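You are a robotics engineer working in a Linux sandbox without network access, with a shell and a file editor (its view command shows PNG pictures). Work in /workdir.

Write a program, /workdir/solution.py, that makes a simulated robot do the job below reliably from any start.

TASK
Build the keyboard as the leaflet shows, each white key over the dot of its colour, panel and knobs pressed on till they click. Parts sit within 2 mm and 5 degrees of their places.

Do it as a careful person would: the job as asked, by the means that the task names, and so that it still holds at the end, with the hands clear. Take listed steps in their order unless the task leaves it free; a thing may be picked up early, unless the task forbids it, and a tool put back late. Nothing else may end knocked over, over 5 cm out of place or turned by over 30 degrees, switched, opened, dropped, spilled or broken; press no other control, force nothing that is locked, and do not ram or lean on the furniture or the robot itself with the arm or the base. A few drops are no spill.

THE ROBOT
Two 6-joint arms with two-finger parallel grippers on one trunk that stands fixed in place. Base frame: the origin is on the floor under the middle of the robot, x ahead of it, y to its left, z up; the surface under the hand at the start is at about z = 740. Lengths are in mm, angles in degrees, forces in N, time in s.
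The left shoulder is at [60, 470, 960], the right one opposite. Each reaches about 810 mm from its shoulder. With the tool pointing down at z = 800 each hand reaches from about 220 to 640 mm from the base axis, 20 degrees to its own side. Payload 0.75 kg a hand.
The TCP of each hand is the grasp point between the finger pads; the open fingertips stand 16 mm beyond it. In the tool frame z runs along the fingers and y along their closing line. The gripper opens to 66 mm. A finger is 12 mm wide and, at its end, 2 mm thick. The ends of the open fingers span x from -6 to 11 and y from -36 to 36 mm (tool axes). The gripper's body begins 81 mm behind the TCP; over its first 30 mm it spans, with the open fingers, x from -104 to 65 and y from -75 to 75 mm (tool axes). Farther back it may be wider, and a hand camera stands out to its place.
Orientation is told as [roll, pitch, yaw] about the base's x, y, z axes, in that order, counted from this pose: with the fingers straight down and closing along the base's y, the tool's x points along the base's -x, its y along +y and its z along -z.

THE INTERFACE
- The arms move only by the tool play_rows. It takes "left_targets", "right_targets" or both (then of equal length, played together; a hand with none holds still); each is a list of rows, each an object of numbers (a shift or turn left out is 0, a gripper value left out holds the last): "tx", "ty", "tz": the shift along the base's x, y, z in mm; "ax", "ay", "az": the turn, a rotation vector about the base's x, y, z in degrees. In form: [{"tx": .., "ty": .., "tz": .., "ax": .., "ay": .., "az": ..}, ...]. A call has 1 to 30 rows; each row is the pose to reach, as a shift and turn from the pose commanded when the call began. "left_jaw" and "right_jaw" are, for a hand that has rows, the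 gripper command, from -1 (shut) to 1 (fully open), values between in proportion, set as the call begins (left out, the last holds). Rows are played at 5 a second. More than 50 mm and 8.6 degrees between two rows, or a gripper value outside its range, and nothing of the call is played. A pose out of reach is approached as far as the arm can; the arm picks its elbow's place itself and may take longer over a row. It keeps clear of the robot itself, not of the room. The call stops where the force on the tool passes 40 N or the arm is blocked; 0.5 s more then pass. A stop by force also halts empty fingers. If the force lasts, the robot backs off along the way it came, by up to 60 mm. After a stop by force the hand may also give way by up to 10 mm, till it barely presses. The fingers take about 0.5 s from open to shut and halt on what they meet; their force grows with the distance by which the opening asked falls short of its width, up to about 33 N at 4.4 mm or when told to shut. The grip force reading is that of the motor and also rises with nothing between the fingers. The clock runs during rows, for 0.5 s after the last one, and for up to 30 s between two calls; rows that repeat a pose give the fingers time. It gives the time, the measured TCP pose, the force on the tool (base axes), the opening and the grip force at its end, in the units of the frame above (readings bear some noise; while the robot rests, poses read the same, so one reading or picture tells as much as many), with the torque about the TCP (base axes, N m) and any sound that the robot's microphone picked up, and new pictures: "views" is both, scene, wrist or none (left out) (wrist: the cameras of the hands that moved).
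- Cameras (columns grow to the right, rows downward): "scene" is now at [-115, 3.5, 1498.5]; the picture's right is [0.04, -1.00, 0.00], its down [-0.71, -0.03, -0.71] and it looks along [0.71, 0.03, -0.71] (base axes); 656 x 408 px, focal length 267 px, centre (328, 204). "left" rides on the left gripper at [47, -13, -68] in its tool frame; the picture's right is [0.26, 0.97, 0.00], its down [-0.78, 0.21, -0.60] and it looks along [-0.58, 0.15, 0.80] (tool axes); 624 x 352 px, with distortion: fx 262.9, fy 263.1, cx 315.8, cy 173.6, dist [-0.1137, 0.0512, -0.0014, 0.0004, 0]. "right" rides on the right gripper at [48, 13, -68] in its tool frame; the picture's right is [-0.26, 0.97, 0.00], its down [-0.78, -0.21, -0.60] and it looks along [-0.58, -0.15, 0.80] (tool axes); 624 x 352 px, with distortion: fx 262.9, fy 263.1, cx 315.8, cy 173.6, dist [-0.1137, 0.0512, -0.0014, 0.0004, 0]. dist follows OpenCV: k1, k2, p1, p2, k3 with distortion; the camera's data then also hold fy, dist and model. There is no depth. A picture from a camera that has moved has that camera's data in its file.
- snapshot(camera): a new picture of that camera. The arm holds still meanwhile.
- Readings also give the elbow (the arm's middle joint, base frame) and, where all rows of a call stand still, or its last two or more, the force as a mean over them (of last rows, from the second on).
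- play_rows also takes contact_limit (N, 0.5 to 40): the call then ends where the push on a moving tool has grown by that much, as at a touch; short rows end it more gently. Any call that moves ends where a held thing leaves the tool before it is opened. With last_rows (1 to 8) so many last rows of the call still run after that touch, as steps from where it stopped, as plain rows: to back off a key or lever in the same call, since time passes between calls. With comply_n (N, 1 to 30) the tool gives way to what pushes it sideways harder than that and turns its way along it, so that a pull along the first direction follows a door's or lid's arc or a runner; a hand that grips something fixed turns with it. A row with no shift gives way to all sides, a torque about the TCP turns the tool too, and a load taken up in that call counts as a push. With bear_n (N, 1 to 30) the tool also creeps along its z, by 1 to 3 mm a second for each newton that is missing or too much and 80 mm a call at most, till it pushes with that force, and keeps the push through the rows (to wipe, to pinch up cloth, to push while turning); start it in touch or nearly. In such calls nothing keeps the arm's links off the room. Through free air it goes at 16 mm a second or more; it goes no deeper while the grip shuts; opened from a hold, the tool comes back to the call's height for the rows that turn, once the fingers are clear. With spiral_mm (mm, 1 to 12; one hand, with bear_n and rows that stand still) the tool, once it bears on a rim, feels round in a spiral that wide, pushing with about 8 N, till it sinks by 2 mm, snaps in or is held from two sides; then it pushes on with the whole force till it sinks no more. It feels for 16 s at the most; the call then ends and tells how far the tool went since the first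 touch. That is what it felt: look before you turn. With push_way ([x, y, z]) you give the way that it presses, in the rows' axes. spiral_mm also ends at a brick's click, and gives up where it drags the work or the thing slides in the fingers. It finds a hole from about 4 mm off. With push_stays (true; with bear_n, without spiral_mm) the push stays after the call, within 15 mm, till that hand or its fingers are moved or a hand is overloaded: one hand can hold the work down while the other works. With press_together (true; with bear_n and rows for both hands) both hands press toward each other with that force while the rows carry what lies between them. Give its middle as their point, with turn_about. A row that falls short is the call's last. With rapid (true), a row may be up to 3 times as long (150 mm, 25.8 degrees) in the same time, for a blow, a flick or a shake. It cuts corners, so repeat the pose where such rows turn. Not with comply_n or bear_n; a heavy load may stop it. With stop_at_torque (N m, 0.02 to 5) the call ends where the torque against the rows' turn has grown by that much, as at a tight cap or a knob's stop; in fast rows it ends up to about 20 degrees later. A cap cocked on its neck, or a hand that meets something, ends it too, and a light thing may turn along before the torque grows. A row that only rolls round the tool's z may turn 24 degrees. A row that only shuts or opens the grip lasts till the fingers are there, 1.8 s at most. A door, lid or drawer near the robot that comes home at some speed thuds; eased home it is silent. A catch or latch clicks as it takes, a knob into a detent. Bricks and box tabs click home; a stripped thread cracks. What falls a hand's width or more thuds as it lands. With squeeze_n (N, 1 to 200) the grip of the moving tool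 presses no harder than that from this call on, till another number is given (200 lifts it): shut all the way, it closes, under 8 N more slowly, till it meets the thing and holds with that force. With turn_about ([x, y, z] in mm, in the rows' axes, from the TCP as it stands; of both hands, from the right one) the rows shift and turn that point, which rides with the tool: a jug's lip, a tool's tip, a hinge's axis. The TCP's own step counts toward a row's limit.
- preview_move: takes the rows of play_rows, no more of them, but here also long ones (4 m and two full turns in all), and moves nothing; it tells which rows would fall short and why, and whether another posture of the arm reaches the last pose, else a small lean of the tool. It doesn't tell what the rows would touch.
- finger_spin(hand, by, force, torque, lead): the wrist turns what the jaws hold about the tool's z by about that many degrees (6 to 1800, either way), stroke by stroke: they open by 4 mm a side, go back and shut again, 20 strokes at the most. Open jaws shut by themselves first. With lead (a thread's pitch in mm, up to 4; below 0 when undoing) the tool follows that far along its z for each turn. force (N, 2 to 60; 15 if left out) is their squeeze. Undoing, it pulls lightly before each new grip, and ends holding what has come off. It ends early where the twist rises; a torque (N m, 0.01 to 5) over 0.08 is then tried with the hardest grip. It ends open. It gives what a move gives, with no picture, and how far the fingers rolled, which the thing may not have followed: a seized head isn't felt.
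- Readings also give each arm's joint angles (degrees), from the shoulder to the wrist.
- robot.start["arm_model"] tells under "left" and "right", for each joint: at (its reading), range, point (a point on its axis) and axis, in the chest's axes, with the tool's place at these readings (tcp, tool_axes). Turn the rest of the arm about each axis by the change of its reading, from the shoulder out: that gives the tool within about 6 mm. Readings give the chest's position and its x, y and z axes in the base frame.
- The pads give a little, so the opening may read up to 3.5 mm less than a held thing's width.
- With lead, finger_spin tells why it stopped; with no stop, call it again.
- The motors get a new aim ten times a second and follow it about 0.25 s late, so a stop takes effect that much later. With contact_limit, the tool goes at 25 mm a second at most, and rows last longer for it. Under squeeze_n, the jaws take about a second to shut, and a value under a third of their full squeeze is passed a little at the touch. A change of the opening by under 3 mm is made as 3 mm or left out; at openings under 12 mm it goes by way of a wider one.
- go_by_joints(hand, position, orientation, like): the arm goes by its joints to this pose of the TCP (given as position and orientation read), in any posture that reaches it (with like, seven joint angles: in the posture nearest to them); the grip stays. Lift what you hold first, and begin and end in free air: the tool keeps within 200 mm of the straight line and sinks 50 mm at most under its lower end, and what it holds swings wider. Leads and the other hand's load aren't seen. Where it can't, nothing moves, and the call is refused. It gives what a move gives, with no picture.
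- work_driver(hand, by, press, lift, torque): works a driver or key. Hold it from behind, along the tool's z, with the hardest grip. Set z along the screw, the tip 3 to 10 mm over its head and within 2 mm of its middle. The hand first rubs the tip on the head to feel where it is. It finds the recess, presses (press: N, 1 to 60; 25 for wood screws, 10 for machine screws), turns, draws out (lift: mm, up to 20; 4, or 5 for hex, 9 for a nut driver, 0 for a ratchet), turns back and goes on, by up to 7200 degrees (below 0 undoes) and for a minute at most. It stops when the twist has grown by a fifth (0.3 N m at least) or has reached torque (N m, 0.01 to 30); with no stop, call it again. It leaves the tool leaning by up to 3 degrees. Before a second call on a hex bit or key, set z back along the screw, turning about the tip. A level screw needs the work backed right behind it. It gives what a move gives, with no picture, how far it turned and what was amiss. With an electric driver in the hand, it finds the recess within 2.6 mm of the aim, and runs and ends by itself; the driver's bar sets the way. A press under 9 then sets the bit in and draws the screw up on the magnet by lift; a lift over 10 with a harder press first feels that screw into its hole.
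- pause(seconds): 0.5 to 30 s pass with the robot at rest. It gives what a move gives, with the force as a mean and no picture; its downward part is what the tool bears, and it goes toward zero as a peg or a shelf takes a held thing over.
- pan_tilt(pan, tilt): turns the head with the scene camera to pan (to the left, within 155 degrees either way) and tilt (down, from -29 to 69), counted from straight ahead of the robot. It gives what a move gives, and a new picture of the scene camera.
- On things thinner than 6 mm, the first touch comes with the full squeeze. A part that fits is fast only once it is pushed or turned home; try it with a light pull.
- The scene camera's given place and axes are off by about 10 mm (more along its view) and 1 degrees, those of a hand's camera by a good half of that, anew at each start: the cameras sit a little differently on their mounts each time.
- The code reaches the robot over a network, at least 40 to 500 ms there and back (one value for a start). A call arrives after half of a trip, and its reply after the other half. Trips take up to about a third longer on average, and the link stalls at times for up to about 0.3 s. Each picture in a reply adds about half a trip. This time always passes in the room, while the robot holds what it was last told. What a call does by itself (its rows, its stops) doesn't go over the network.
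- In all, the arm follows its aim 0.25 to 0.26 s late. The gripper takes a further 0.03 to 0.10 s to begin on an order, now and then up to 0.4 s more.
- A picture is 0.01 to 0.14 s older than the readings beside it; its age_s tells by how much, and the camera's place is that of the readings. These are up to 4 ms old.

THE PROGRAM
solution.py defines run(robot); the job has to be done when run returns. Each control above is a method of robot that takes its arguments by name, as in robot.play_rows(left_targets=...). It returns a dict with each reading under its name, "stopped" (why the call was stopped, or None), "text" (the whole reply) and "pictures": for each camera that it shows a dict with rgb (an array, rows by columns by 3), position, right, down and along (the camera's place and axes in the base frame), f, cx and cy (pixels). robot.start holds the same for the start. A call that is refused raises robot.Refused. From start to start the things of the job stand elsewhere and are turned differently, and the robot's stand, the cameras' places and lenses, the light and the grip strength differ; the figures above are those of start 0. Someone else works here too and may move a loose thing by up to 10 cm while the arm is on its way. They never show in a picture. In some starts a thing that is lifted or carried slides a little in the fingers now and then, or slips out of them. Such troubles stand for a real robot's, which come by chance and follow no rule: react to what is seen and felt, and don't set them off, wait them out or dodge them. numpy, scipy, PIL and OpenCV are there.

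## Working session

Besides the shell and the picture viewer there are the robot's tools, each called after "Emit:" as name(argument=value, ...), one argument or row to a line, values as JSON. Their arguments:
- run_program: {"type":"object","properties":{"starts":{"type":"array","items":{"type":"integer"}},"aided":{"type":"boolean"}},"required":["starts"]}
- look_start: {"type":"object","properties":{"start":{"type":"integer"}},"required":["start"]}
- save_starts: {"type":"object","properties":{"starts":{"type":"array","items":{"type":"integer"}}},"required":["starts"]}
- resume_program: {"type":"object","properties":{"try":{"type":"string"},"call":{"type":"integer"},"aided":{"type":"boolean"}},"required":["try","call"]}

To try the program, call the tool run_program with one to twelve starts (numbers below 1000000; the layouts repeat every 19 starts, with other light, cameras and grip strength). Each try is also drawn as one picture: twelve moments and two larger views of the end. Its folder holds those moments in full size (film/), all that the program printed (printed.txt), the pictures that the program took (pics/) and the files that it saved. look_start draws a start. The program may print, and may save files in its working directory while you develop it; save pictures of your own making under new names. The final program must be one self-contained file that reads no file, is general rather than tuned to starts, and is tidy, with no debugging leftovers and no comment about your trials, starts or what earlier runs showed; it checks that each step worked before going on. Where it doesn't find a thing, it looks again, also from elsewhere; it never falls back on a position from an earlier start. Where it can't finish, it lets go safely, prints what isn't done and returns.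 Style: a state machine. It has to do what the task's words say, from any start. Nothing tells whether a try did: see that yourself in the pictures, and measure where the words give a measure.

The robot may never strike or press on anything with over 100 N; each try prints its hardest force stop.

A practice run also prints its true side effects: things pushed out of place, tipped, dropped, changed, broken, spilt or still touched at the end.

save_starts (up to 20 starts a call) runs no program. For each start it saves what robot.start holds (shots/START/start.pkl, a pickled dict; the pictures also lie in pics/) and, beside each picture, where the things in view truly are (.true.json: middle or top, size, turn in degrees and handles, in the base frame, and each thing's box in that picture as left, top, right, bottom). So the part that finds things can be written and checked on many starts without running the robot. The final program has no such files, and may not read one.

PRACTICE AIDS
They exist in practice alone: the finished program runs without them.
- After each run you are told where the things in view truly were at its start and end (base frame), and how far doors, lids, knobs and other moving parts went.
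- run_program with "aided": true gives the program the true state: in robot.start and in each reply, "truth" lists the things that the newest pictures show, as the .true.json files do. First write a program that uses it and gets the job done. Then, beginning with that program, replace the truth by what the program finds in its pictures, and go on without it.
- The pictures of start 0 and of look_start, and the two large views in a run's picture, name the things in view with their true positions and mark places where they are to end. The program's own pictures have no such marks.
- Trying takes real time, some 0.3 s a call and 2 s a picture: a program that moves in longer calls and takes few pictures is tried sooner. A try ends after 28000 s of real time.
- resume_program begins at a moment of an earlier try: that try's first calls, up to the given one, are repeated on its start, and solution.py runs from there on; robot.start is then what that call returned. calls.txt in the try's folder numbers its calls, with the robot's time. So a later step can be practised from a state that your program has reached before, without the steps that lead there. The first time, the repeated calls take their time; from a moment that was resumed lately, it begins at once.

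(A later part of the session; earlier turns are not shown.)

```bash
cd /workdir; ls; wc -l src/*.py; cat src/00_head.py src/10_frames.py src/40_arm.py
```

```text
__pycache__
exp
pics
runs
shots
solution.py
src
start0
tools
v
    15 src/00_head.py
    55 src/10_frames.py
    95 src/20_shapes.py
    42 src/25_parts.py
   187 src/30_views.py
   283 src/40_arm.py
    81 src/50_calibration.py
   321 src/60_finding.py
   330 src/70_planning.py
   497 src/80_builder.py
  1906 total
"""Builds the toy keyboard: contact strip, white keys, black keys, wheel, panel and knobs.

Lengths are in mm and angles in degrees. Poses are 4x4 matrices in the robot's base frame.
"""
import copy
import functools
import itertools

import cv2
import numpy as np
from scipy.optimize import least_squares
from scipy.spatial import ConvexHull, cKDTree
from scipy.spatial.transform import Rotation


# ---------------------------------------------------------------- frames

SAME = np.eye(4)


def frame(position, axes):
    pose = np.eye(4)
    pose[:3, :3], pose[:3, 3] = axes, position
    return pose


def shift(x=0.0, y=0.0, z=0.0):
    pose = np.eye(4)
    pose[:3, 3] = x, y, z
    return pose


def turn(axis, angle):
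    i, j = {'x': (1, 2), 'y': (2, 0), 'z': (0, 1)}[axis]
    pose = np.eye(4)
    pose[i, i] = pose[j, j] = np.cos(np.radians(angle))
    pose[j, i] = np.sin(np.radians(angle))
    pose[i, j] = -pose[j, i]
    return pose


def twist(motion):
    """The pose for a shift and a rotation vector."""
    return frame(motion[:3], cv2.Rodrigues(np.radians(motion[3:6]))[0])


def untwist(pose):
    return np.r_[pose[:3, 3], Rotation.from_matrix(pose[:3, :3]).as_rotvec(degrees=True)]


def inv(pose):
    return frame(-pose[:3, :3].T @ pose[:3, 3], pose[:3, :3].T)


def apply(pose, points):
    return np.asarray(points, float) @ pose[:3, :3].T + pose[:3, 3]


def norm(vectors):
    return np.linalg.norm(vectors, axis=-1)


def heading(vector):
    return np.degrees(np.arctan2(vector[1], vector[0]))


def angle_between(a, b):
    return np.degrees(np.arccos(np.clip(np.dot(a, b) / (norm(a) * norm(b)), -1, 1)))


# ---------------------------------------------------------------- the arms

UPPER_ARM, FOREARM, WRIST_TO_TCP = (60.0, 300.0), 300.0, 199.7
JOINT_LOW = np.array([-150.0, -60.0, 26.0, -160.0, 12.0, -168.0])
JOINT_HIGH = np.array([150.0, 68.5, 165.0, 160.0, 120.0, 168.0])
HALF_SLACK = np.array([0.13, 0.83, 0.35, 0.11, 0.18, 0.17])
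RUN_UP = np.array([0.15, 0.45, 0.3, 0.3, 0.3, 0.4])
EASY_ROOM = np.array([10.0, 10.0, 25.0, 15.0, 15.0, 12.0])
STIFFNESS = np.radians([43.0, 265.0, 227.0, 10.4, 37.0, 10.4]) * 1000
PARKED = np.array([-15.0, 5, 105, 0, 65, -80])
DOWN = turn('y', 180)
DOWNWARD = np.array([0.0, 0.0, -1.0])
TIP = (4.25, 0.0, 16.1)
OPEN = 66.0
HEEL, PLATFORM_EDGE = (-104.0, 0.0, -95.0), (125.0, 755.0)

MOUNTS = {side: frame((47.6, 12.55 * s, -68.15), Rotation.from_matrix(
    [[-0.256 * s, -0.7757, -0.5769], [0.9667, -0.2055 * s, -0.1528 * s], [0, -0.5968, 0.8024]]).as_matrix())
    for side, s in (('left', -1), ('right', 1))}

# One finger in the tool's frame, y counted from its inner face: its straight edges, and two hulls.
FINGER_EDGES = [((8.8, 2.73, 14.69), (17.31, 19.73, -24.57), 30), ((7.2, -0.08, 16.2), (1.4, -0.13, 16.13), 6),
                ((-1.24, 0.05, 14.28), (-19.61, 5.18, -35.83), 30)]
FINGER_HULLS = [np.array([(9.1, 0, 16.2), (9.1, 2.1, 16.2), (-0.6, 0, 16.1), (-0.6, 2.1, 16.1), (19.4, 24.2, -34.8),
                          (22.4, 6.6, -34.8), (-30.3, 8.2, -65), (-30.3, 25, -65)]),
                np.array([(x, y, z) for y in (6.9, 26.2) for x, z in
                          [*circle(15.7, -50.7, 13.2, 16), (-20, -55), (15.7, -78), (18.5, -33)]])]
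FINGER_PLANES = [ConvexHull(hull).equations for hull in FINGER_HULLS]
BODY = np.array([(x, y, -81) for x in np.linspace(-30, 30, 6) for y in np.linspace(-75, 75, 14)]
                + [(x, y, z) for x, z in ((-42, -81), (-54, -81), (-66, -81), (-78, -85), (-91, -90), (-104, -95),
                                          (-104, -108), (-104, -121), (-104, -135)) for y in np.linspace(-33, 33, 7)]
                + [(x, y, z) for x, z in ((40, -72), (48, -65), (57, -59), (66, -68), (66, -80)) for y in np.linspace(-26, 26, 6)])
FINGER = np.concatenate([np.linspace(FINGER_HULLS[0][i], FINGER_HULLS[0][j], n) for i, j, n in
                         ((0, 2, 4), (1, 3, 4), (0, 5, 14), (1, 4, 14), (2, 6, 22), (3, 7, 22))])
TRAVEL_Z = 828.0


def both_fingers(points, width):
    points = points + (0, width / 2, 0)
    return points, points * (1, -1, 1)


def hand_points(width):
    return np.concatenate([BODY, *both_fingers(FINGER, width)])


def finger_gap(points, width):
    """How far points in the tool's frame lie outside the fingers."""
    points = np.stack([points[..., 0], np.abs(points[..., 1]) - width / 2, points[..., 2]], -1)
    return np.min([(points @ planes[:, :3].T + planes[:, 3]).max(-1) for planes in FINGER_PLANES], 0)


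class FingerOutline:
    """The fingers' straight edges at one opening, in the form that `Fit` takes."""
    solids, tone = (), 0

    def __init__(self, width):
        self.samples = np.array([np.r_[point, (line[1] - line[0]) / norm(line[1] - line[0]), 0, 0, -1, 0, 0, -1, 0]
                                 for edge in FINGER_EDGES
                                 for line in both_fingers(np.linspace(*edge), width) for point in line])


def hand_axes(yaw, lean):
    """Fingers down, turned by yaw; a lean brings the camera on top."""
    return turn('z', yaw) @ turn('y', lean) @ DOWN


class Blocked(Exception):
    """A move was stopped or could not be made."""


class Arm:
    """One arm with its calibration, driven in joint space with the joints' slack made up for."""

    def __init__(self, robot, side):
        self.robot, self.side = robot, side
        self.sign = -1 if side == 'left' else 1
        self.shoulder = np.array([60.0, -470.0 * self.sign, 960.0])
        self.offsets, self.seat, self.mount = np.zeros(6), SAME, MOUNTS[side]
        self.trim, self.way = np.zeros(6), np.ones(6)
        self.load, self.clicks = None, 0
        self.read(robot.start)
        self.meant, self.aim = self.joints, self.forward(self.joints + self.sag(self.joints))

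    def forward(self, q):
        s = self.sign
        return (shift(*self.shoulder) @ turn('z', s * q[0]) @ turn('y', q[1]) @ shift(UPPER_ARM[0], 0, UPPER_ARM[1])
                @ turn('y', q[2]) @ shift(z=FOREARM) @ turn('z', s * q[3]) @ turn('y', q[4]) @ turn('z', s * q[5])
                @ shift(z=WRIST_TO_TCP))

    def inverse(self, pose):
        """The joints' angles for a pose or a stack of poses."""
        x, y, z = np.moveaxis(pose[..., :3, 3] - pose[..., :3, 2] * WRIST_TO_TCP - self.shoulder, -1, 0)
        upper, crook, swing = np.hypot(*UPPER_ARM), np.arctan2(*UPPER_ARM), np.arctan2(y, x)
        bend = np.arccos(np.clip((x * x + y * y + z * z - upper ** 2 - FOREARM ** 2) / (2 * upper * FOREARM), -1, 1))
        lift = np.arctan2(np.hypot(x, y), z) - np.arctan2(FOREARM * np.sin(bend), upper + FOREARM * np.cos(bend))
        rows = np.moveaxis(pose[..., :3, :3], (-2, -1), (0, 1))
        ahead, side = np.cos(swing) * rows[0] + np.sin(swing) * rows[1], np.cos(swing) * rows[1] - np.sin(swing) * rows[0]
        under = np.cos(lift + bend) * ahead - np.sin(lift + bend) * rows[2]
        along = np.sin(lift + bend) * ahead + np.cos(lift + bend) * rows[2]
        return np.degrees(np.stack([self.sign * swing, lift - crook, bend + crook, self.sign * np.arctan2(side[2], under[2]),
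                                    np.arccos(np.clip(along[2], -1, 1)), self.sign * np.arctan2(along[1], -along[0])], -1))

    def sag(self, q):
        """What gravity asks of the command beyond the joints' angles."""
        return np.array([0, -0.94 * np.sin(np.radians(q[1])) - 0.97, -0.53 * np.sin(np.radians(q[1] + q[2])), 0, 0.08, 0])

    def read(self, reply):
        self.reply = reply
        axes = Rotation.from_euler('xyz', reply[self.side + '_orientation'], degrees=True).as_matrix()
        self.reading = frame(reply[self.side + '_position'], axes @ DOWN[:3, :3])
        self.joints = self.inverse(self.reading)
        self.width = reply[self.side + '_width']
        self.clicks += any(sound in str(reply.get('heard')) for sound in ('snap', 'click'))

    @property
    def holding(self):
        return self.load is not None and self.width > self.load.width - 5

    def tool_at(self, q):
        return self.forward(q + self.offsets) @ self.seat

    @property
    def tool(self):
        return self.tool_at(self.joints)

    def solve(self, tool):
        return self.inverse(tool @ inv(self.seat)) - self.offsets

    def strain(self, tools, rise=70.0):
        """How near poses, and the same poses raised, bring the joints to their limits or the hand to the robot's platform."""
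        q = np.stack([self.solve(tools), self.solve(shift(z=rise) @ tools)])
        room = np.minimum(q - JOINT_LOW, JOINT_HIGH - q).min(0)
        gap = norm(np.maximum((tools[..., :3, :3] @ HEEL + tools[..., :3, 3])[..., ::2] - PLATFORM_EDGE, 0))
        strain = (np.clip(1 - room / EASY_ROOM, 0, 1) ** 2).sum(-1) + np.clip((130 - gap) / 25, 0, 1) ** 2
        return np.where((room.min(-1) > 0) & (gap > 104), strain, np.inf)

    def view(self):
        """The hand camera's picture of the last reply, or a new one."""
        if self.side not in self.reply.get('pictures', ()):
            self.play([self.aim], views='wrist')
        view = View(self.reply['pictures'][self.side], self.tool @ self.mount)
        view.joints, view.width = self.joints, self.width
        self.mask_fingers(view)
        return view

    def mask_fingers(self, view):
        fingers = np.zeros_like(view.free)
        for hull in FINGER_HULLS:
            for points in both_fingers(hull, self.width):
                fill_hull(fingers, view.project(apply(self.tool, points)), 1)
        view.free[cv2.dilate(fingers, np.ones((9, 9), np.uint8)) > 0] = 0

    def play(self, aims, width=None, **options):
        """Plays commanded poses as rows, with more rows between those that lie far apart."""
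        rows, last = [], self.aim
        for aim in aims:
            step = untwist(inv(last) @ aim)
            count = int(max(norm(step[:3]) / 48, norm(step[3:]) / 8.3)) + 1
            rows += [last @ twist(step * (k + 1) / count) for k in range(count)]
            last = aim
        if width is not None:
            options[self.side + '_jaw'] = float(np.clip(width / OPEN * 2 - 1, -1, 1))
        views = options.pop('views', 'none')
        while rows:
            chunk, rows = rows[:30], rows[30:]
            moves = [np.r_[row[:3, 3] - self.aim[:3, 3], untwist(row @ inv(self.aim))[3:]] for row in chunk]
            options[self.side + '_targets'] = [dict(zip(('tx', 'ty', 'tz', 'ax', 'ay', 'az'), move.tolist())) for move in moves]
            self.read(self.robot.play_rows(views='none' if rows else views, **options))
            self.aim = chunk[-1]
            if self.reply['stopped'] or 'out of reach' in self.reply['text']:
                self.aim = self.forward(self.joints + self.sag(self.joints))
                raise Blocked(self.reply['stopped'] or 'out of reach')

    def command(self, q, way):
        slack = HALF_SLACK + (0, 0.59 * np.sin(np.radians(max(q[1], 0))), 0, 0, 0, 0)
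        return self.forward(q + self.sag(q) + self.trim + slack * way)

    def follow(self, path, then=(), way=None, rest=1, learn=0.5, **options):
        """Leads the joints along a path, taking up each joint's slack where it turns round.

        The angles in `then` follow with the slack taken up in the given way.
        """
        last, aims = self.joints, []
        for q in path:
            moving = np.abs(q - last) > 0.015
            self.way = np.where(moving, np.sign(q - last), self.way)
            aims.append(self.command(q, self.way))
            last = np.where(moving, q, last)
        for last in then:
            self.way = way
            aims.append(self.command(last, way))
        self.play(aims + aims[-1:] * rest, **options)
        self.meant, self.trim = last, self.trim + learn * (last - self.joints)

    def poise(self, tool, down=DOWNWARD, lead=(), **options):
        """Comes to rest just short of a pose, with every joint's slack taken up as for a descent through it."""
        q = self.solve(tool)
        rate = self.solve(shift(*down) @ tool) - q
        way = np.where(rate >= 0, 1.0, -1.0)
        step = 4 * rate + way * RUN_UP
        for _ in range(4):
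            self.follow([*lead, *[q - 2 * step] * 3], [q - 1.5 * step, q - step], way, 2, 0.8, **options)
            lead, beyond = (), self.joints - q
            foreseen = self.tool_at(q + np.where(beyond * way > 0, beyond, 0.2 * (beyond + step)))
            if norm(apply(foreseen, TIP) - apply(tool, TIP)) < 0.9:
                break

    def sink(self, tool, drop, down=DOWNWARD, **options):
        """Goes on from being poised, through the pose and by `drop` beyond it, without turning a joint round.

        It aims a little short, then makes up for what the readings lack. Tells by how much it stays short.
        """
        def lag():
            return drop - (apply(self.tool, TIP) - apply(tool, TIP)) @ down

        below = [self.solve(shift(*depth * down) @ tool) for depth in np.linspace(0, drop - 0.8, int(drop / 3.5) + 2)]
        self.follow([], [*np.linspace(self.meant, below[0], 4)[1:3], *below], self.way, 2, 0)
        self.deepen(np.clip(lag(), 0, 3.5) * (lag() < 6), down, **options)
        return lag()

    def deepen(self, depth, down=DOWNWARD, **options):
        tool = self.tool_at(self.meant)
        below = [self.solve(shift(*step * down) @ tool) for step in np.linspace(0, depth, int(depth / 3.5) + 2)[1:]]
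        self.follow([], below, self.way, 1, 0, **options)

    def press(self, tool, force):
        """Bears straight down at the fingertips, asking of each joint what makes it give its share of the force.

        Most of the shoulder's slack is left out, since taking it up would read as a force.
        """
        q = self.solve(tool)
        levers = np.array([apply(self.tool_at(q + step), TIP)[2] - apply(tool, TIP)[2] for step in 0.1 * np.eye(6)]) / np.radians(0.1)
        give = -force * levers / STIFFNESS
        way = np.where(np.abs(levers) > 15, np.sign(give), np.sign(self.way)) * (1, 0.3, 1, 1, 1, 1)
        self.follow([], [q + give * 0.8, q + give], way, 2, 0)

    def straight(self, start, goal, step):
        motion = untwist(inv(start) @ goal)
        count = int(max(norm(motion[:3]) / step, norm(motion[3:]) * 5 / step)) + 1
        return [self.solve(start @ twist(motion * (k + 1) / count)) for k in range(count)]

    def line(self, tool, step=12.0, **options):
        """Moves the tool straight to a pose."""
        self.follow(self.straight(self.tool, tool, step), **options)

    def lifted(self, tool):
        """The pose, raised till the hand and its load are at travelling height."""
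        points = hand_points(OPEN)
        if self.load is not None:
            points = np.r_[points, apply(self.load.held, self.load.shape.corners)]
        return shift(z=max(0.0, TRAVEL_Z - apply(tool, points)[:, 2].min())) @ tool

    def route(self, tool):
        """The path up to travelling height, across by the joints, and down to a pose."""
        here = self.tool
        up, over = self.lifted(here), self.lifted(tool)
        start, goal = self.solve(up), self.solve(over)
        poses = [self.tool_at(start + (goal - start) * t) for t in np.linspace(0, 1, 9)]
        steps = np.array([untwist(inv(a) @ b) for a, b in zip(poses, poses[1:])])
        count = int(8 * max(norm(steps[:, :3]).max() / 42, norm(steps[:, 3:]).max() / 7.5)) + 1
        path = self.straight(here, up, 20.0) if up[2, 3] > here[2, 3] + 1 else []
        for t in np.r_[0.4, np.arange(1, count + 1) + 0.1, count + 0.7, count + 1] / (count + 1):
            path.append(self.solve(self.lifted(self.tool_at(start + (goal - start) * t))))
        return path + (self.straight(over, tool, 15.0) if over[2, 3] > tool[2, 3] + 1 else [])

    def travel(self, tool, **options):
        self.follow(self.route(tool), **options)

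    def park(self):
        if np.abs(self.joints - PARKED).max() > 5:
            self.travel(self.tool_at(PARKED))

    def grip(self, width, rows=2, **options):
        self.play([self.aim] * rows, width=width, **options)

    def looking(self, target, distance, axes):
        """The tool's poses that show a point in the clear part of the picture, and the camera's rays to it."""
        rays = (axes @ self.mount)[..., :3, :3] @ (0, -0.17, 0.985)
        tools = axes.copy()
        tools[..., :3, 3] = target - distance * rays - axes[..., :3, :3] @ self.mount[:3, 3]
        return tools, rays
```

```bash
cd /workdir; cat src/80_builder.py
```

```text
# ---------------------------------------------------------------- the state machine

LOOK_AXES = np.array([turn('z', yaw) @ turn('x', roll) @ hand_axes(0, lean) for yaw in range(-180, 180, 15)
                      for roll in (-26, -13, 0, 13, 26) for lean in (-15, 0, 13, 27, 42)])
CASE_SIGHTS = ((-150, 40, 210), (-90, 10, 190), (0, -10, 190), (-30, 20, 230), (-120, 45, 150), (150, 40, 170))
SURVEY = [(-75, 0), (-50, -165), (-50, -290), (-30, -410), (130, -410), (130, -290), (140, -165), (190, 10),
          (150, 215), (130, 335), (120, 460), (-50, 460), (-50, 335), (-60, 200)]
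PECKS = [(0, 0), (0, 0), (0.8, 0), (-0.8, 0), (0, 0.6), (0, -0.6), (1.6, 0), (-1.6, 0)]
# How far a part may sit from where it was pinched: along, across and in depth, then turned about these.
PLAY = {STRIP: (2, 0.2, 1.1, 0.1, 0.6, 0.8), WHEEL: (2, 0.2, 0.1, 0.1, 0.06, 0.8), KNOB: (2, 0.2, 0.6, 0.3, 0.45, 0.8)}


class Load:
    """A part in the fingers. `held` is its pose in the tool's frame."""

    def __init__(self, thing, grip, tool):
        self.shape, self.sure, self.site, self.width = thing.shape, thing.sure, grip['site'], grip['width']
        self.fits, self.skewed = np.isfinite(grip['fitting']) and grip['cost'] < SKEWED, grip['cost'] >= SKEWED
        self.about_site = (STRIP_CLOSE_UP if self.shape is STRIP else self.shape).moved(inv(self.site))
        seen = inv(tool) @ thing.pose @ self.site
        square = Rotation.align_vectors([(0, np.sign(seen[1, 1]), 0)], [seen[:3, 1]])[0].as_matrix()
        self.guesses = [frame(seen[:3, 3] * (1, 0, 1), square @ seen[:3, :3])] + [seen @ shift(y=-seen[1, 3] * seen[1, 1])] * int(self.skewed)
        self.held = self.guesses[0] @ inv(self.site)

    def measure(self, view, tool):
        """Finds how the part sits in the fingers, whether as it was taken or slid. Tells how sure that is."""
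        sights = [(view, self.about_site, ())]
        firm = np.array((6, 1.5, 2, 1, 4, 2.5) if self.skewed else PLAY.get(self.shape, (2, 0.2, 0.6, 0.3, 1.5, 0.8)))
        loose = np.maximum(firm, (8, 0, 2.5, 0, 2.5 if self.shape is KNOB else 8, 0))
        best = max((best_fit(sights, tool @ guess, firm, firm * 0.6, 6) for guess in self.guesses), key=lambda fit: fit.merit)
        if best.share < 0.75 or best.ends < 0.6:
            latest = best_fit(sights, tool @ self.held @ self.site, firm, firm * 0.6, 4)
            slid = best_fit(sights, tool @ self.guesses[0], loose, loose * 0.6, 16)
            best = max(((best, 1), (latest, 0.92), (slid, 0.83 * (slid.share > 0.45))), key=lambda pair: pair[0].merit * pair[1])[0]
        self.fit = best
        if best.share > 0.35:
            self.held = inv(tool) @ best.pose @ inv(self.site)
        return best.share


class Builder:
    """Each state does one thing, checks it, and returns the state that follows."""

    def __init__(self, robot):
        self.robot, self.steps = robot, list(STEPS)
        self.arms = [Arm(robot, side) for side in ('left', 'right')]
        self.arm, self.random = self.arms[1], np.random.default_rng(0)
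        self.bench = self.case = self.slot = self.thing = self.grip = self.plan = self.search = None
        self.tries = self.pecks = self.presses = self.stops = self.clicks = 0
        self.placed = False

    def run(self):
        state = self.calibrate
        while state is not None:
            try:
                state = state()
            except (Blocked, self.robot.Refused) as trouble:
                print('stopped:', trouble)
                self.stops += 1
                state = self.back_off if self.stops < 8 else self.give_up if self.stops < 12 else None

    @property
    def step(self):
        return self.steps[0]

    @property
    def clicked(self):
        return sum(arm.clicks for arm in self.arms) > self.clicks

    def use(self, arm):
        self.arms[1 - self.arms.index(arm)].park()
        self.arm = arm

    def look(self, target, distance, slant=5.0, along=None, arm=None, near=None, whim=0.0):
        """A view of a point from about that far and that slant, and across a given line."""
        relief, offers = Relief(self.bench), []
        for other in self.arms if arm is None else [arm]:
            tools, rays = other.looking(target, distance, LOOK_AXES)
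            costs = relief.cost(other, tools, [OPEN], 35) + np.abs(np.degrees(np.arccos(-rays[:, 2])) - slant) / 12
            costs += np.abs(other.solve(tools) - (other.joints if near is None else near)).max(1) / 100 + 0.5 * (other is not self.arm)
            costs += whim * self.random.random(len(costs))
            if along is not None:
                costs += 2 * np.abs(tools[:, :3, 1] @ along) + 3 * np.abs(rays @ along)
            offers.append((costs.min(), other, tools[costs.argmin()]))
        cost, arm, tool = min(offers, key=lambda offer: offer[0])
        if np.isinf(cost):
            return self.look(target, distance + 40, slant, along) if distance < 450 else self.arm.view()
        self.use(arm)
        arm.travel(tool, width=OPEN, rest=2, views='wrist')
        return arm.view()

    # -------- getting ready

    def calibrate(self):
        """Finds the case, and from it and the fingers how the cameras and joints really stand."""
        for arm in self.arms:
            arm.park()
        for pan, tilt in ((0, 48), (-20, 42), (20, 42), (0, 35)):
            picture = self.robot.pan_tilt(pan=pan, tilt=tilt)['pictures']['scene']
            case = spot_case(View(picture, frame(picture['position'], np.c_[picture['right'], picture['down'], picture['along']])))
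            if case is not None:
                break
        else:
            return self.give_up
        calibration = Calibration(self.arms, case)
        for arm in self.arms:
            self.use(arm)
            if not (self.find_mount(arm, case[0, 3] + 64) and self.sight_case(arm, calibration) >= 4):
                return self.give_up
        self.bench = Bench(calibration.case)
        return self.survey

    def find_mount(self, arm, x):
        for y in (330, 200, 420):
            spot = np.array([x, -y * arm.sign, MAT_Z])
            axes = hand_axes(heading(spot - arm.shoulder) - 90 * arm.sign, 10)
            arm.travel(arm.looking(spot, 230, axes)[0], width=OPEN, views='wrist')
            views = [arm.view()]
            for width in (42, 22):
                arm.grip(width, 3, views='wrist')
                views.append(arm.view())
            if fit_mount(arm, views):
                return True
        return False

    def sight_case(self, arm, calibration):
        """Looks at the case from several postures. Tells in how many it was found."""
        count = 0
        for k, (yaw, lean, distance) in enumerate(CASE_SIGHTS * 2):
            if k >= len(CASE_SIGHTS) <= count + 1:
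                break
            middle = apply(calibration.case, (64, 23, 15))
            way = heading(middle - arm.shoulder)
            tools = np.array([arm.looking(middle, distance + 40 * (k >= len(CASE_SIGHTS)), turn('z', way) @ turn('y', -back)
                                          @ hand_axes(yaw * arm.sign, lean))[0] for back in range(0, 50, 4)])
            tools = tools[arm.strain(tools, 20) < 1]
            if len(tools):
                arm.travel(tools[0], width=OPEN, rest=2, views='wrist')
                view = arm.view()
                fit = fit_case_from_afar(view, calibration.case)
                if fit.share > 0.45:
                    calibration.add(arm, view, fit)
                    calibration.solve()
                    count += 1
        return count

    def survey(self):
        for x, y in SURVEY:
            self.bench.observe(self.look(apply(self.bench.mat, (x, y, 0)), 320))
        return self.next_step

    # -------- finding and taking a part

    def next_step(self):
        self.thing, self.search, self.placed, self.bench.failed = None, None, False, []
        self.tries = self.stops = 0
        return self.choose if self.steps else self.finish

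    def candidates(self):
        things = [thing for thing in self.bench.things if thing.shape is self.step.shape and thing.sure]
        return things or [thing for thing in self.bench.things if not thing.sure and self.step.shape in WHITE_KEYS]

    def choose(self):
        """Picks the part and the arm. Of like parts, one that lies awkwardly goes first, while the case is still low."""
        self.tries += 1
        if self.tries > 16:
            return self.give_up
        offers = [(*Planner(self.arms, self.bench, self.step, thing).first_grip(), thing) for thing in self.candidates()]
        offers = [offer for offer in offers if np.isfinite(offer[0])]
        if not offers:
            return self.find
        _, arm, self.grip, self.thing = min(offers, key=lambda offer: (
            offer[0] - 100 * (offer[0] > SKEWED) - 5 * offer[3].rank + 0.4 * (offer[1] is not self.arm)))
        self.use(arm)
        return self.inspect

    def places_to_search(self):
        for _ in range(2):
            if self.thing is not None:
                yield from [(self.thing.middle, 300)] * 2
            yield from [(thing.middle, 200) for thing in self.candidates()]
            yield from [(place, 200) for place in self.bench.odd_places()]
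            yield from [(apply(self.bench.mat, (*self.random.normal(point, 25), 0)), 280) for point in SURVEY]

    def find(self):
        """Looks again: where the part was, at patches that nothing explains, then everywhere."""
        self.search = self.search or self.places_to_search()
        for place, distance in self.search:
            self.bench.observe(self.look(place, distance, 15, whim=2))
            if self.candidates():
                return self.choose
        return self.give_up

    def inspect(self):
        """Looks at the part from the side, then from just above the grip, and measures it in both views."""
        arm, thing = self.arm, self.thing
        along = None if thing.shape is KNOB else (thing.pose @ self.grip['site'])[:3, 0]
        side = self.look(thing.middle, max(170, 1.25 * norm(thing.shape.high - thing.shape.low)), 24, along, arm,
                         arm.solve(thing.pose @ self.grip['pose']), whim=0.3 * (self.tries - 1))
        self.bench.observe(side)
        thing = min(self.candidates(), key=lambda other: norm(other.middle - self.thing.middle), default=None)
        if thing is None or norm(thing.middle - self.thing.middle) > 15 or not self.replan(thing):
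            return self.choose
        relief = Relief(self.bench)
        tools = np.array([shift(z=rise) for rise in (28, 40, 55, 70)]) @ thing.pose @ self.grip['pose']
        hover = tools[np.argmin(relief.cost(arm, tools, [OPEN], MAT_LEVEL).clip(0, 9) + np.arange(4) * 0.7)]
        arm.travel(hover, rest=2, views='wrist')
        above = arm.view()
        if not self.bench.measure(thing, side, above):
            if self.bench.holds(thing):
                self.bench.things.remove(thing)
            self.bench.observe(above)
            return self.choose
        planned = thing.pose @ self.grip['pose']
        if not self.replan(thing):
            return self.choose
        if norm(untwist(inv(planned) @ thing.pose @ self.grip['pose'])[3:]) > 12:
            arm.travel(shift(z=30) @ thing.pose @ self.grip['pose'], width=self.grip['opening'])
        return self.pick

    def replan(self, thing):
        """Plans the grip anew for a thing that was seen better. Tells whether it is still this arm's job."""
        cost, arm, self.grip = Planner(self.arms, self.bench, self.step, thing).first_grip(self.arm, self.thing.pose @ self.grip['pose'])
        self.thing = thing
        return arm is self.arm and np.isfinite(cost)

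    def close_on(self, arm, thing, grip):
        """Sinks onto a thing and shuts the fingers. Tells whether they hold it."""
        up = (thing.pose @ grip['site'])[:3, 2]
        start = shift(*11 * up) @ thing.pose @ grip['pose']
        arm.poise(start, -up, width=grip['opening'])
        arm.sink(start, 11, -up)
        load = Load(thing, grip, arm.tool)
        arm.grip(0, 5)
        if grip['width'] - 5 < arm.width < grip['width'] + (8 if load.skewed else 3):
            arm.load = load
        else:
            arm.grip(grip['opening'], 3)
        return arm.load is not None

    def pick(self):
        arm, thing = self.arm, self.thing
        if self.close_on(arm, thing, self.grip):
            self.bench.take(thing)
        else:
            self.bench.failed.append((arm, self.grip['pose']))
        arm.line(shift(*32 * (thing.pose @ self.grip['site'])[:3, 2]) @ arm.tool, 8.0, learn=0, rest=2,
                 views='wrist' if arm.load else 'none')
        if arm.load is None:
            return self.choose
        arm.load.measure(arm.view(), arm.tool)
        return self.carry

    # -------- with a part in the fingers

    def planner(self):
        load = self.arm.load
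        return Planner(self.arms, self.bench, self.step, Thing(load.shape, self.arm.tool @ load.held, 1, load.sure))

    def carry(self):
        """Decides where the part goes from this grip: to its place, to a better spot, or to the other hand."""
        arm, load = self.arm, self.arm.load
        if not arm.holding:
            return self.lost
        planner, grip = self.planner(), inv(load.held)
        if load.fits and load.sure and load.shape is self.step.shape:
            cost, slot, _ = planner.placing(arm, self.step.slots)
            if np.isfinite(cost):
                self.slot = self.step.slots[int(slot)]
                return self.approach
            self.bench.failed.append((arm, grip))
        self.plan = planner.staging(arm, grip, load.width, *planner.good_spots())[1]
        if self.plan is not None:
            return self.stage
        upright = load.site[2, 2] > 0.7
        if not upright or not load.skewed:
            cost, *self.plan = planner.hand_over(arm, grip, load.width)
            if np.isfinite(cost):
                return self.hand_over
        self.plan = planner.staging(arm, grip, load.width, *planner.any_spots(inv(frame((0, 0, 0), load.site[:3, :3]))))[1]
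        return self.give_up if self.plan is None else self.stage

    def stage(self):
        """Lays the part on the mat, to be taken again."""
        arm, load = self.arm, self.arm.load
        above = shift(z=4) @ self.plan @ inv(load.held)
        arm.poise(above, lead=arm.route(shift(z=20) @ above))
        if not arm.holding:
            return self.lost
        arm.sink(above, 4)
        self.let_go(arm, 12)
        self.thing = Thing(load.shape, self.plan, 0.75, load.sure, 200)
        self.bench.things.append(self.thing)
        arm.line(shift(z=30) @ arm.tool, learn=0)
        return self.choose

    def let_go(self, arm, gap):
        arm.grip(min(arm.load.width + gap, OPEN), 3)
        arm.load = None

    def hand_over(self):
        giver, taker = self.arm, self.arms[1 - self.arms.index(self.arm)]
        load, (pose, grip) = giver.load, self.plan
        giver.travel(pose @ inv(load.held), rest=2, views='wrist')
        if not giver.holding:
            return self.lost
        load.measure(giver.view(), giver.tool)
        pose = giver.tool @ load.held
        ready = shift(*35 * (pose @ grip['site'])[:3, 2]) @ pose @ grip['pose']
        afar = ready @ shift(z=-70) if np.isfinite(taker.strain(ready @ shift(z=-70), 0)) else ready
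        taker.follow(taker.route(afar) + taker.straight(afar, ready, 15.0), rest=2, width=OPEN * 0.7, views='wrist')
        view = taker.view()
        giver.mask_fingers(view)
        fit = best_fit([(view, load.shape, ())], pose, (3, 3, 3, 2, 2, 2), (2, 2, 2, 1, 1, 1), 10)
        if not self.close_on(taker, Thing(load.shape, fit.pose if fit.share > 0.4 else pose, 1, load.sure, square=False), grip):
            taker.line(ready)
            taker.line(afar)
            taker.park()
            self.bench.failed.append((taker, grip['pose']))
            self.tries += 2
            return self.carry if self.tries < 16 else self.give_up
        self.let_go(giver, 12)
        giver.line(giver.tool @ shift(z=-70))
        self.use(taker)
        taker.grip(0, 1, views='wrist')
        taker.load.fits = False
        taker.load.measure(taker.view(), taker.tool)
        return self.carry

    def lost(self):
        """The part has left the fingers: it is looked for under the hand and along the way."""
        self.thing = Thing(self.arm.load.shape, shift(*self.arm.tool[:2, 3], MAT_Z), 0)
        self.arm.load, self.search = None, None
        return self.find

    # -------- fitting a part

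    def goal(self, height, aside=(0, 0)):
        """The tool's pose with the part over its slot, moved level by `aside` along and across the fingers."""
        tool = self.case @ self.slot @ shift(z=height) @ inv(self.arm.load.held)
        across = tool[:3, 1]
        return shift(*aside[0] * np.cross(across, DOWNWARD) + aside[1] * across) @ tool

    def sight(self):
        """Measures the held part and the case in one picture. Tells whether the case was found."""
        arm, view = self.arm, self.arm.view()
        arm.load.measure(view, arm.tool)
        case = self.bench.fit_case(view, self.case, [(arm.load.shape, arm.tool @ arm.load.held)])
        self.case = self.case if case is None else case
        return case is not None

    def approach(self):
        arm, self.case = self.arm, self.bench.case
        self.pecks, self.presses, self.clicks = 0, 0, sum(arm.clicks for arm in self.arms)
        arm.travel(self.goal(self.step.entry + 10), rest=2, views='wrist')
        if not arm.holding:
            return self.lost
        return self.peck if self.sight() else self.relocate

    def relocate(self):
        """The case isn't where it was: it is looked for from higher up."""
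        arm = self.arm
        self.tries += 2
        arm.line(shift(z=60) @ arm.tool, rest=2, views='wrist')
        view = arm.view()
        view.free[view.paint(np.zeros_like(view.free), arm.load.shape, arm.tool @ arm.load.held) > 0] = 0
        fit = fit_case_from_afar(view, self.bench.case)
        if fit.share > 0.35 and norm(untwist(inv(self.bench.case) @ fit.pose)) > 4:
            self.bench.move_case(fit.pose)
        else:
            self.bench.failed.append((arm, inv(arm.load.held)))
            arm.load.fits = False
        return self.carry

    def peck(self):
        """Lowers the part a little way onto its pins; the depth that it reaches tells whether they went in."""
        arm, step, load = self.arm, self.step, self.arm.load
        cost, _, release = self.planner().placing(arm, [self.slot])
        if np.isinf(cost) or self.pecks == len(PECKS):
            self.bench.failed.append((arm, inv(load.held)))
            load.fits = False
            return self.carry
        goal, probe = self.goal(step.entry, PECKS[self.pecks]), max(release, step.meet - 4.5)
        arm.poise(goal)
        lag = arm.sink(goal, step.entry - probe, views='wrist')
        self.pecks += 1
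        if not arm.holding:
            return self.lost
        self.sight()
        aside, rise = seating(step.shape, inv(self.case @ self.slot) @ arm.tool @ load.held)
        if lag < 2.5 and rise < (probe + step.meet) / 2 + 0.3 and aside < 2.5:
            arm.deepen(max(min(rise, probe + lag) - release, 0))
            return self.release
        arm.line(shift(z=step.entry - min(rise, probe + lag) + 10) @ arm.tool, 6.0, learn=0)
        return self.peck

    def release(self):
        arm = self.arm
        if self.step.shape is KNOB:
            self.bear(arm, self.step.forces)
        self.let_go(arm, 7)
        self.placed = True
        arm.line(shift(z=32) @ arm.tool, 8.0, learn=0)
        return self.press if self.step.forces and not self.clicked else self.check

    def bear(self, arm, forces):
        """Presses harder and harder till something clicks, then eases off."""
        try:
            for force in forces:
                if not self.clicked:
                    arm.press(arm.tool, force)
        except Blocked:
            pass
        arm.press(arm.tool, 0)

    def press(self):
        """Presses the part home with the shut fingertips."""
        step, slot = self.step, self.case @ self.slot
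        points = PRESS_POINTS.get(step.shape, [step.shape.middle[:2]])
        point = apply(slot, (*points[self.presses % len(points)], step.shape.high[2]))
        self.presses += 1
        leans = np.array([hand_axes(yaw, lean) for yaw in range(0, 360, 15) for lean in range(0, 43, 7)])
        tools, relief = shift(*point) @ leans @ shift(0.6, 0, -TIP[2]), Relief(self.bench)
        costs = [relief.cost(arm, shift(z=1) @ tools, [0], MAT_LEVEL) + 4 * (1 + tools[:, 2, 2]) + (arm is not self.arm)
                 + np.abs(arm.solve(tools) - arm.joints).max(1) / 150 + arm.solve(tools)[:, 1].clip(58) / 4 for arm in self.arms]
        which, k = np.unravel_index(np.argmin(costs), np.shape(costs))
        arm, above = self.arms[which], shift(z=step.meet) @ tools[k]
        self.use(arm)
        arm.poise(above, lead=arm.route(shift(z=20) @ above), width=0)
        arm.sink(above, step.meet)
        self.bear(arm, step.forces or (4,))
        arm.line(shift(z=30) @ arm.tool, 8.0, learn=0)
        return self.press if step.forces and not self.clicked and self.presses % 3 else self.check

    def check(self):
        """Looks whether the part sits in its place: from where the hand is, and in doubt from other sides."""
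        step, views = self.step, []
        self.arm.grip(OPEN, 3, views='wrist')
        for attempt in range(3):
            views.append(self.look(apply(self.case @ self.slot, step.shape.middle), 150, 35, self.case[:3, :3] @ longest(step.shape), whim=1.5)
                         if attempt else self.arm.view())
            if self.bench.seated(views[-1], step.shape, self.slot, self.case) and (self.clicked or not step.forces or attempt):
                self.bench.install(step.shape, self.slot)
                print(self.steps.pop(0).name, 'is in its place')
                return self.next_step
        self.plan = views
        return self.mend

    def mend(self):
        """A part that stands high on its pins is pressed down; one that lies astray is taken up again."""
        step, slot = self.step, self.case @ self.slot
        sights = [(view, step.shape, self.bench.surroundings(self.case)) for view in self.plan]
        spread = freedom(step.shape, self.slot, 5, 8, 8, 5)
        fit = best_fit(sights, shift(z=step.meet / 2) @ slot, spread, spread * 0.6, 30, (8, 5, 4, 3))
        aside, _ = seating(step.shape, inv(slot) @ fit.pose)
        if fit.share > 0.35 and aside < 2.5 and self.presses < (6 if step.forces else 1):
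            return self.press
        self.placed, self.search = False, None
        self.thing = Thing(step.shape, fit.pose, fit.share)
        self.bench.things += [self.thing] * int(fit.share > 0.35)
        return self.choose

    # -------- ending

    def back_off(self):
        """After a stop: up and away from whatever was met."""
        arm = self.arm
        if self.bench is None:
            return self.calibrate
        if arm.load is not None and not arm.holding:
            return self.lost
        if self.grip is not None:
            self.bench.failed.append((arm, self.grip['pose']))
        arm.line(arm.lifted(arm.tool), learn=0)
        if self.placed:
            return self.check
        if arm.load is not None:
            return self.carry
        return self.choose if self.steps else self.finish

    def give_up(self):
        print('not done:', ', '.join(step.name for step in self.steps))
        arm, load = self.arm, self.arm.load
        if load is not None:
            planner = self.planner()
            self.plan = planner.staging(arm, inv(load.held), load.width, *planner.any_spots(inv(frame((0, 0, 0), load.site[:3, :3]))))[1]
            if self.plan is not None:
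                self.stage()
        return self.finish

    def finish(self):
        for arm in sorted(self.arms, key=lambda arm: arm is not self.arm):
            arm.park()


def run(robot):
    Builder(robot).run()
```

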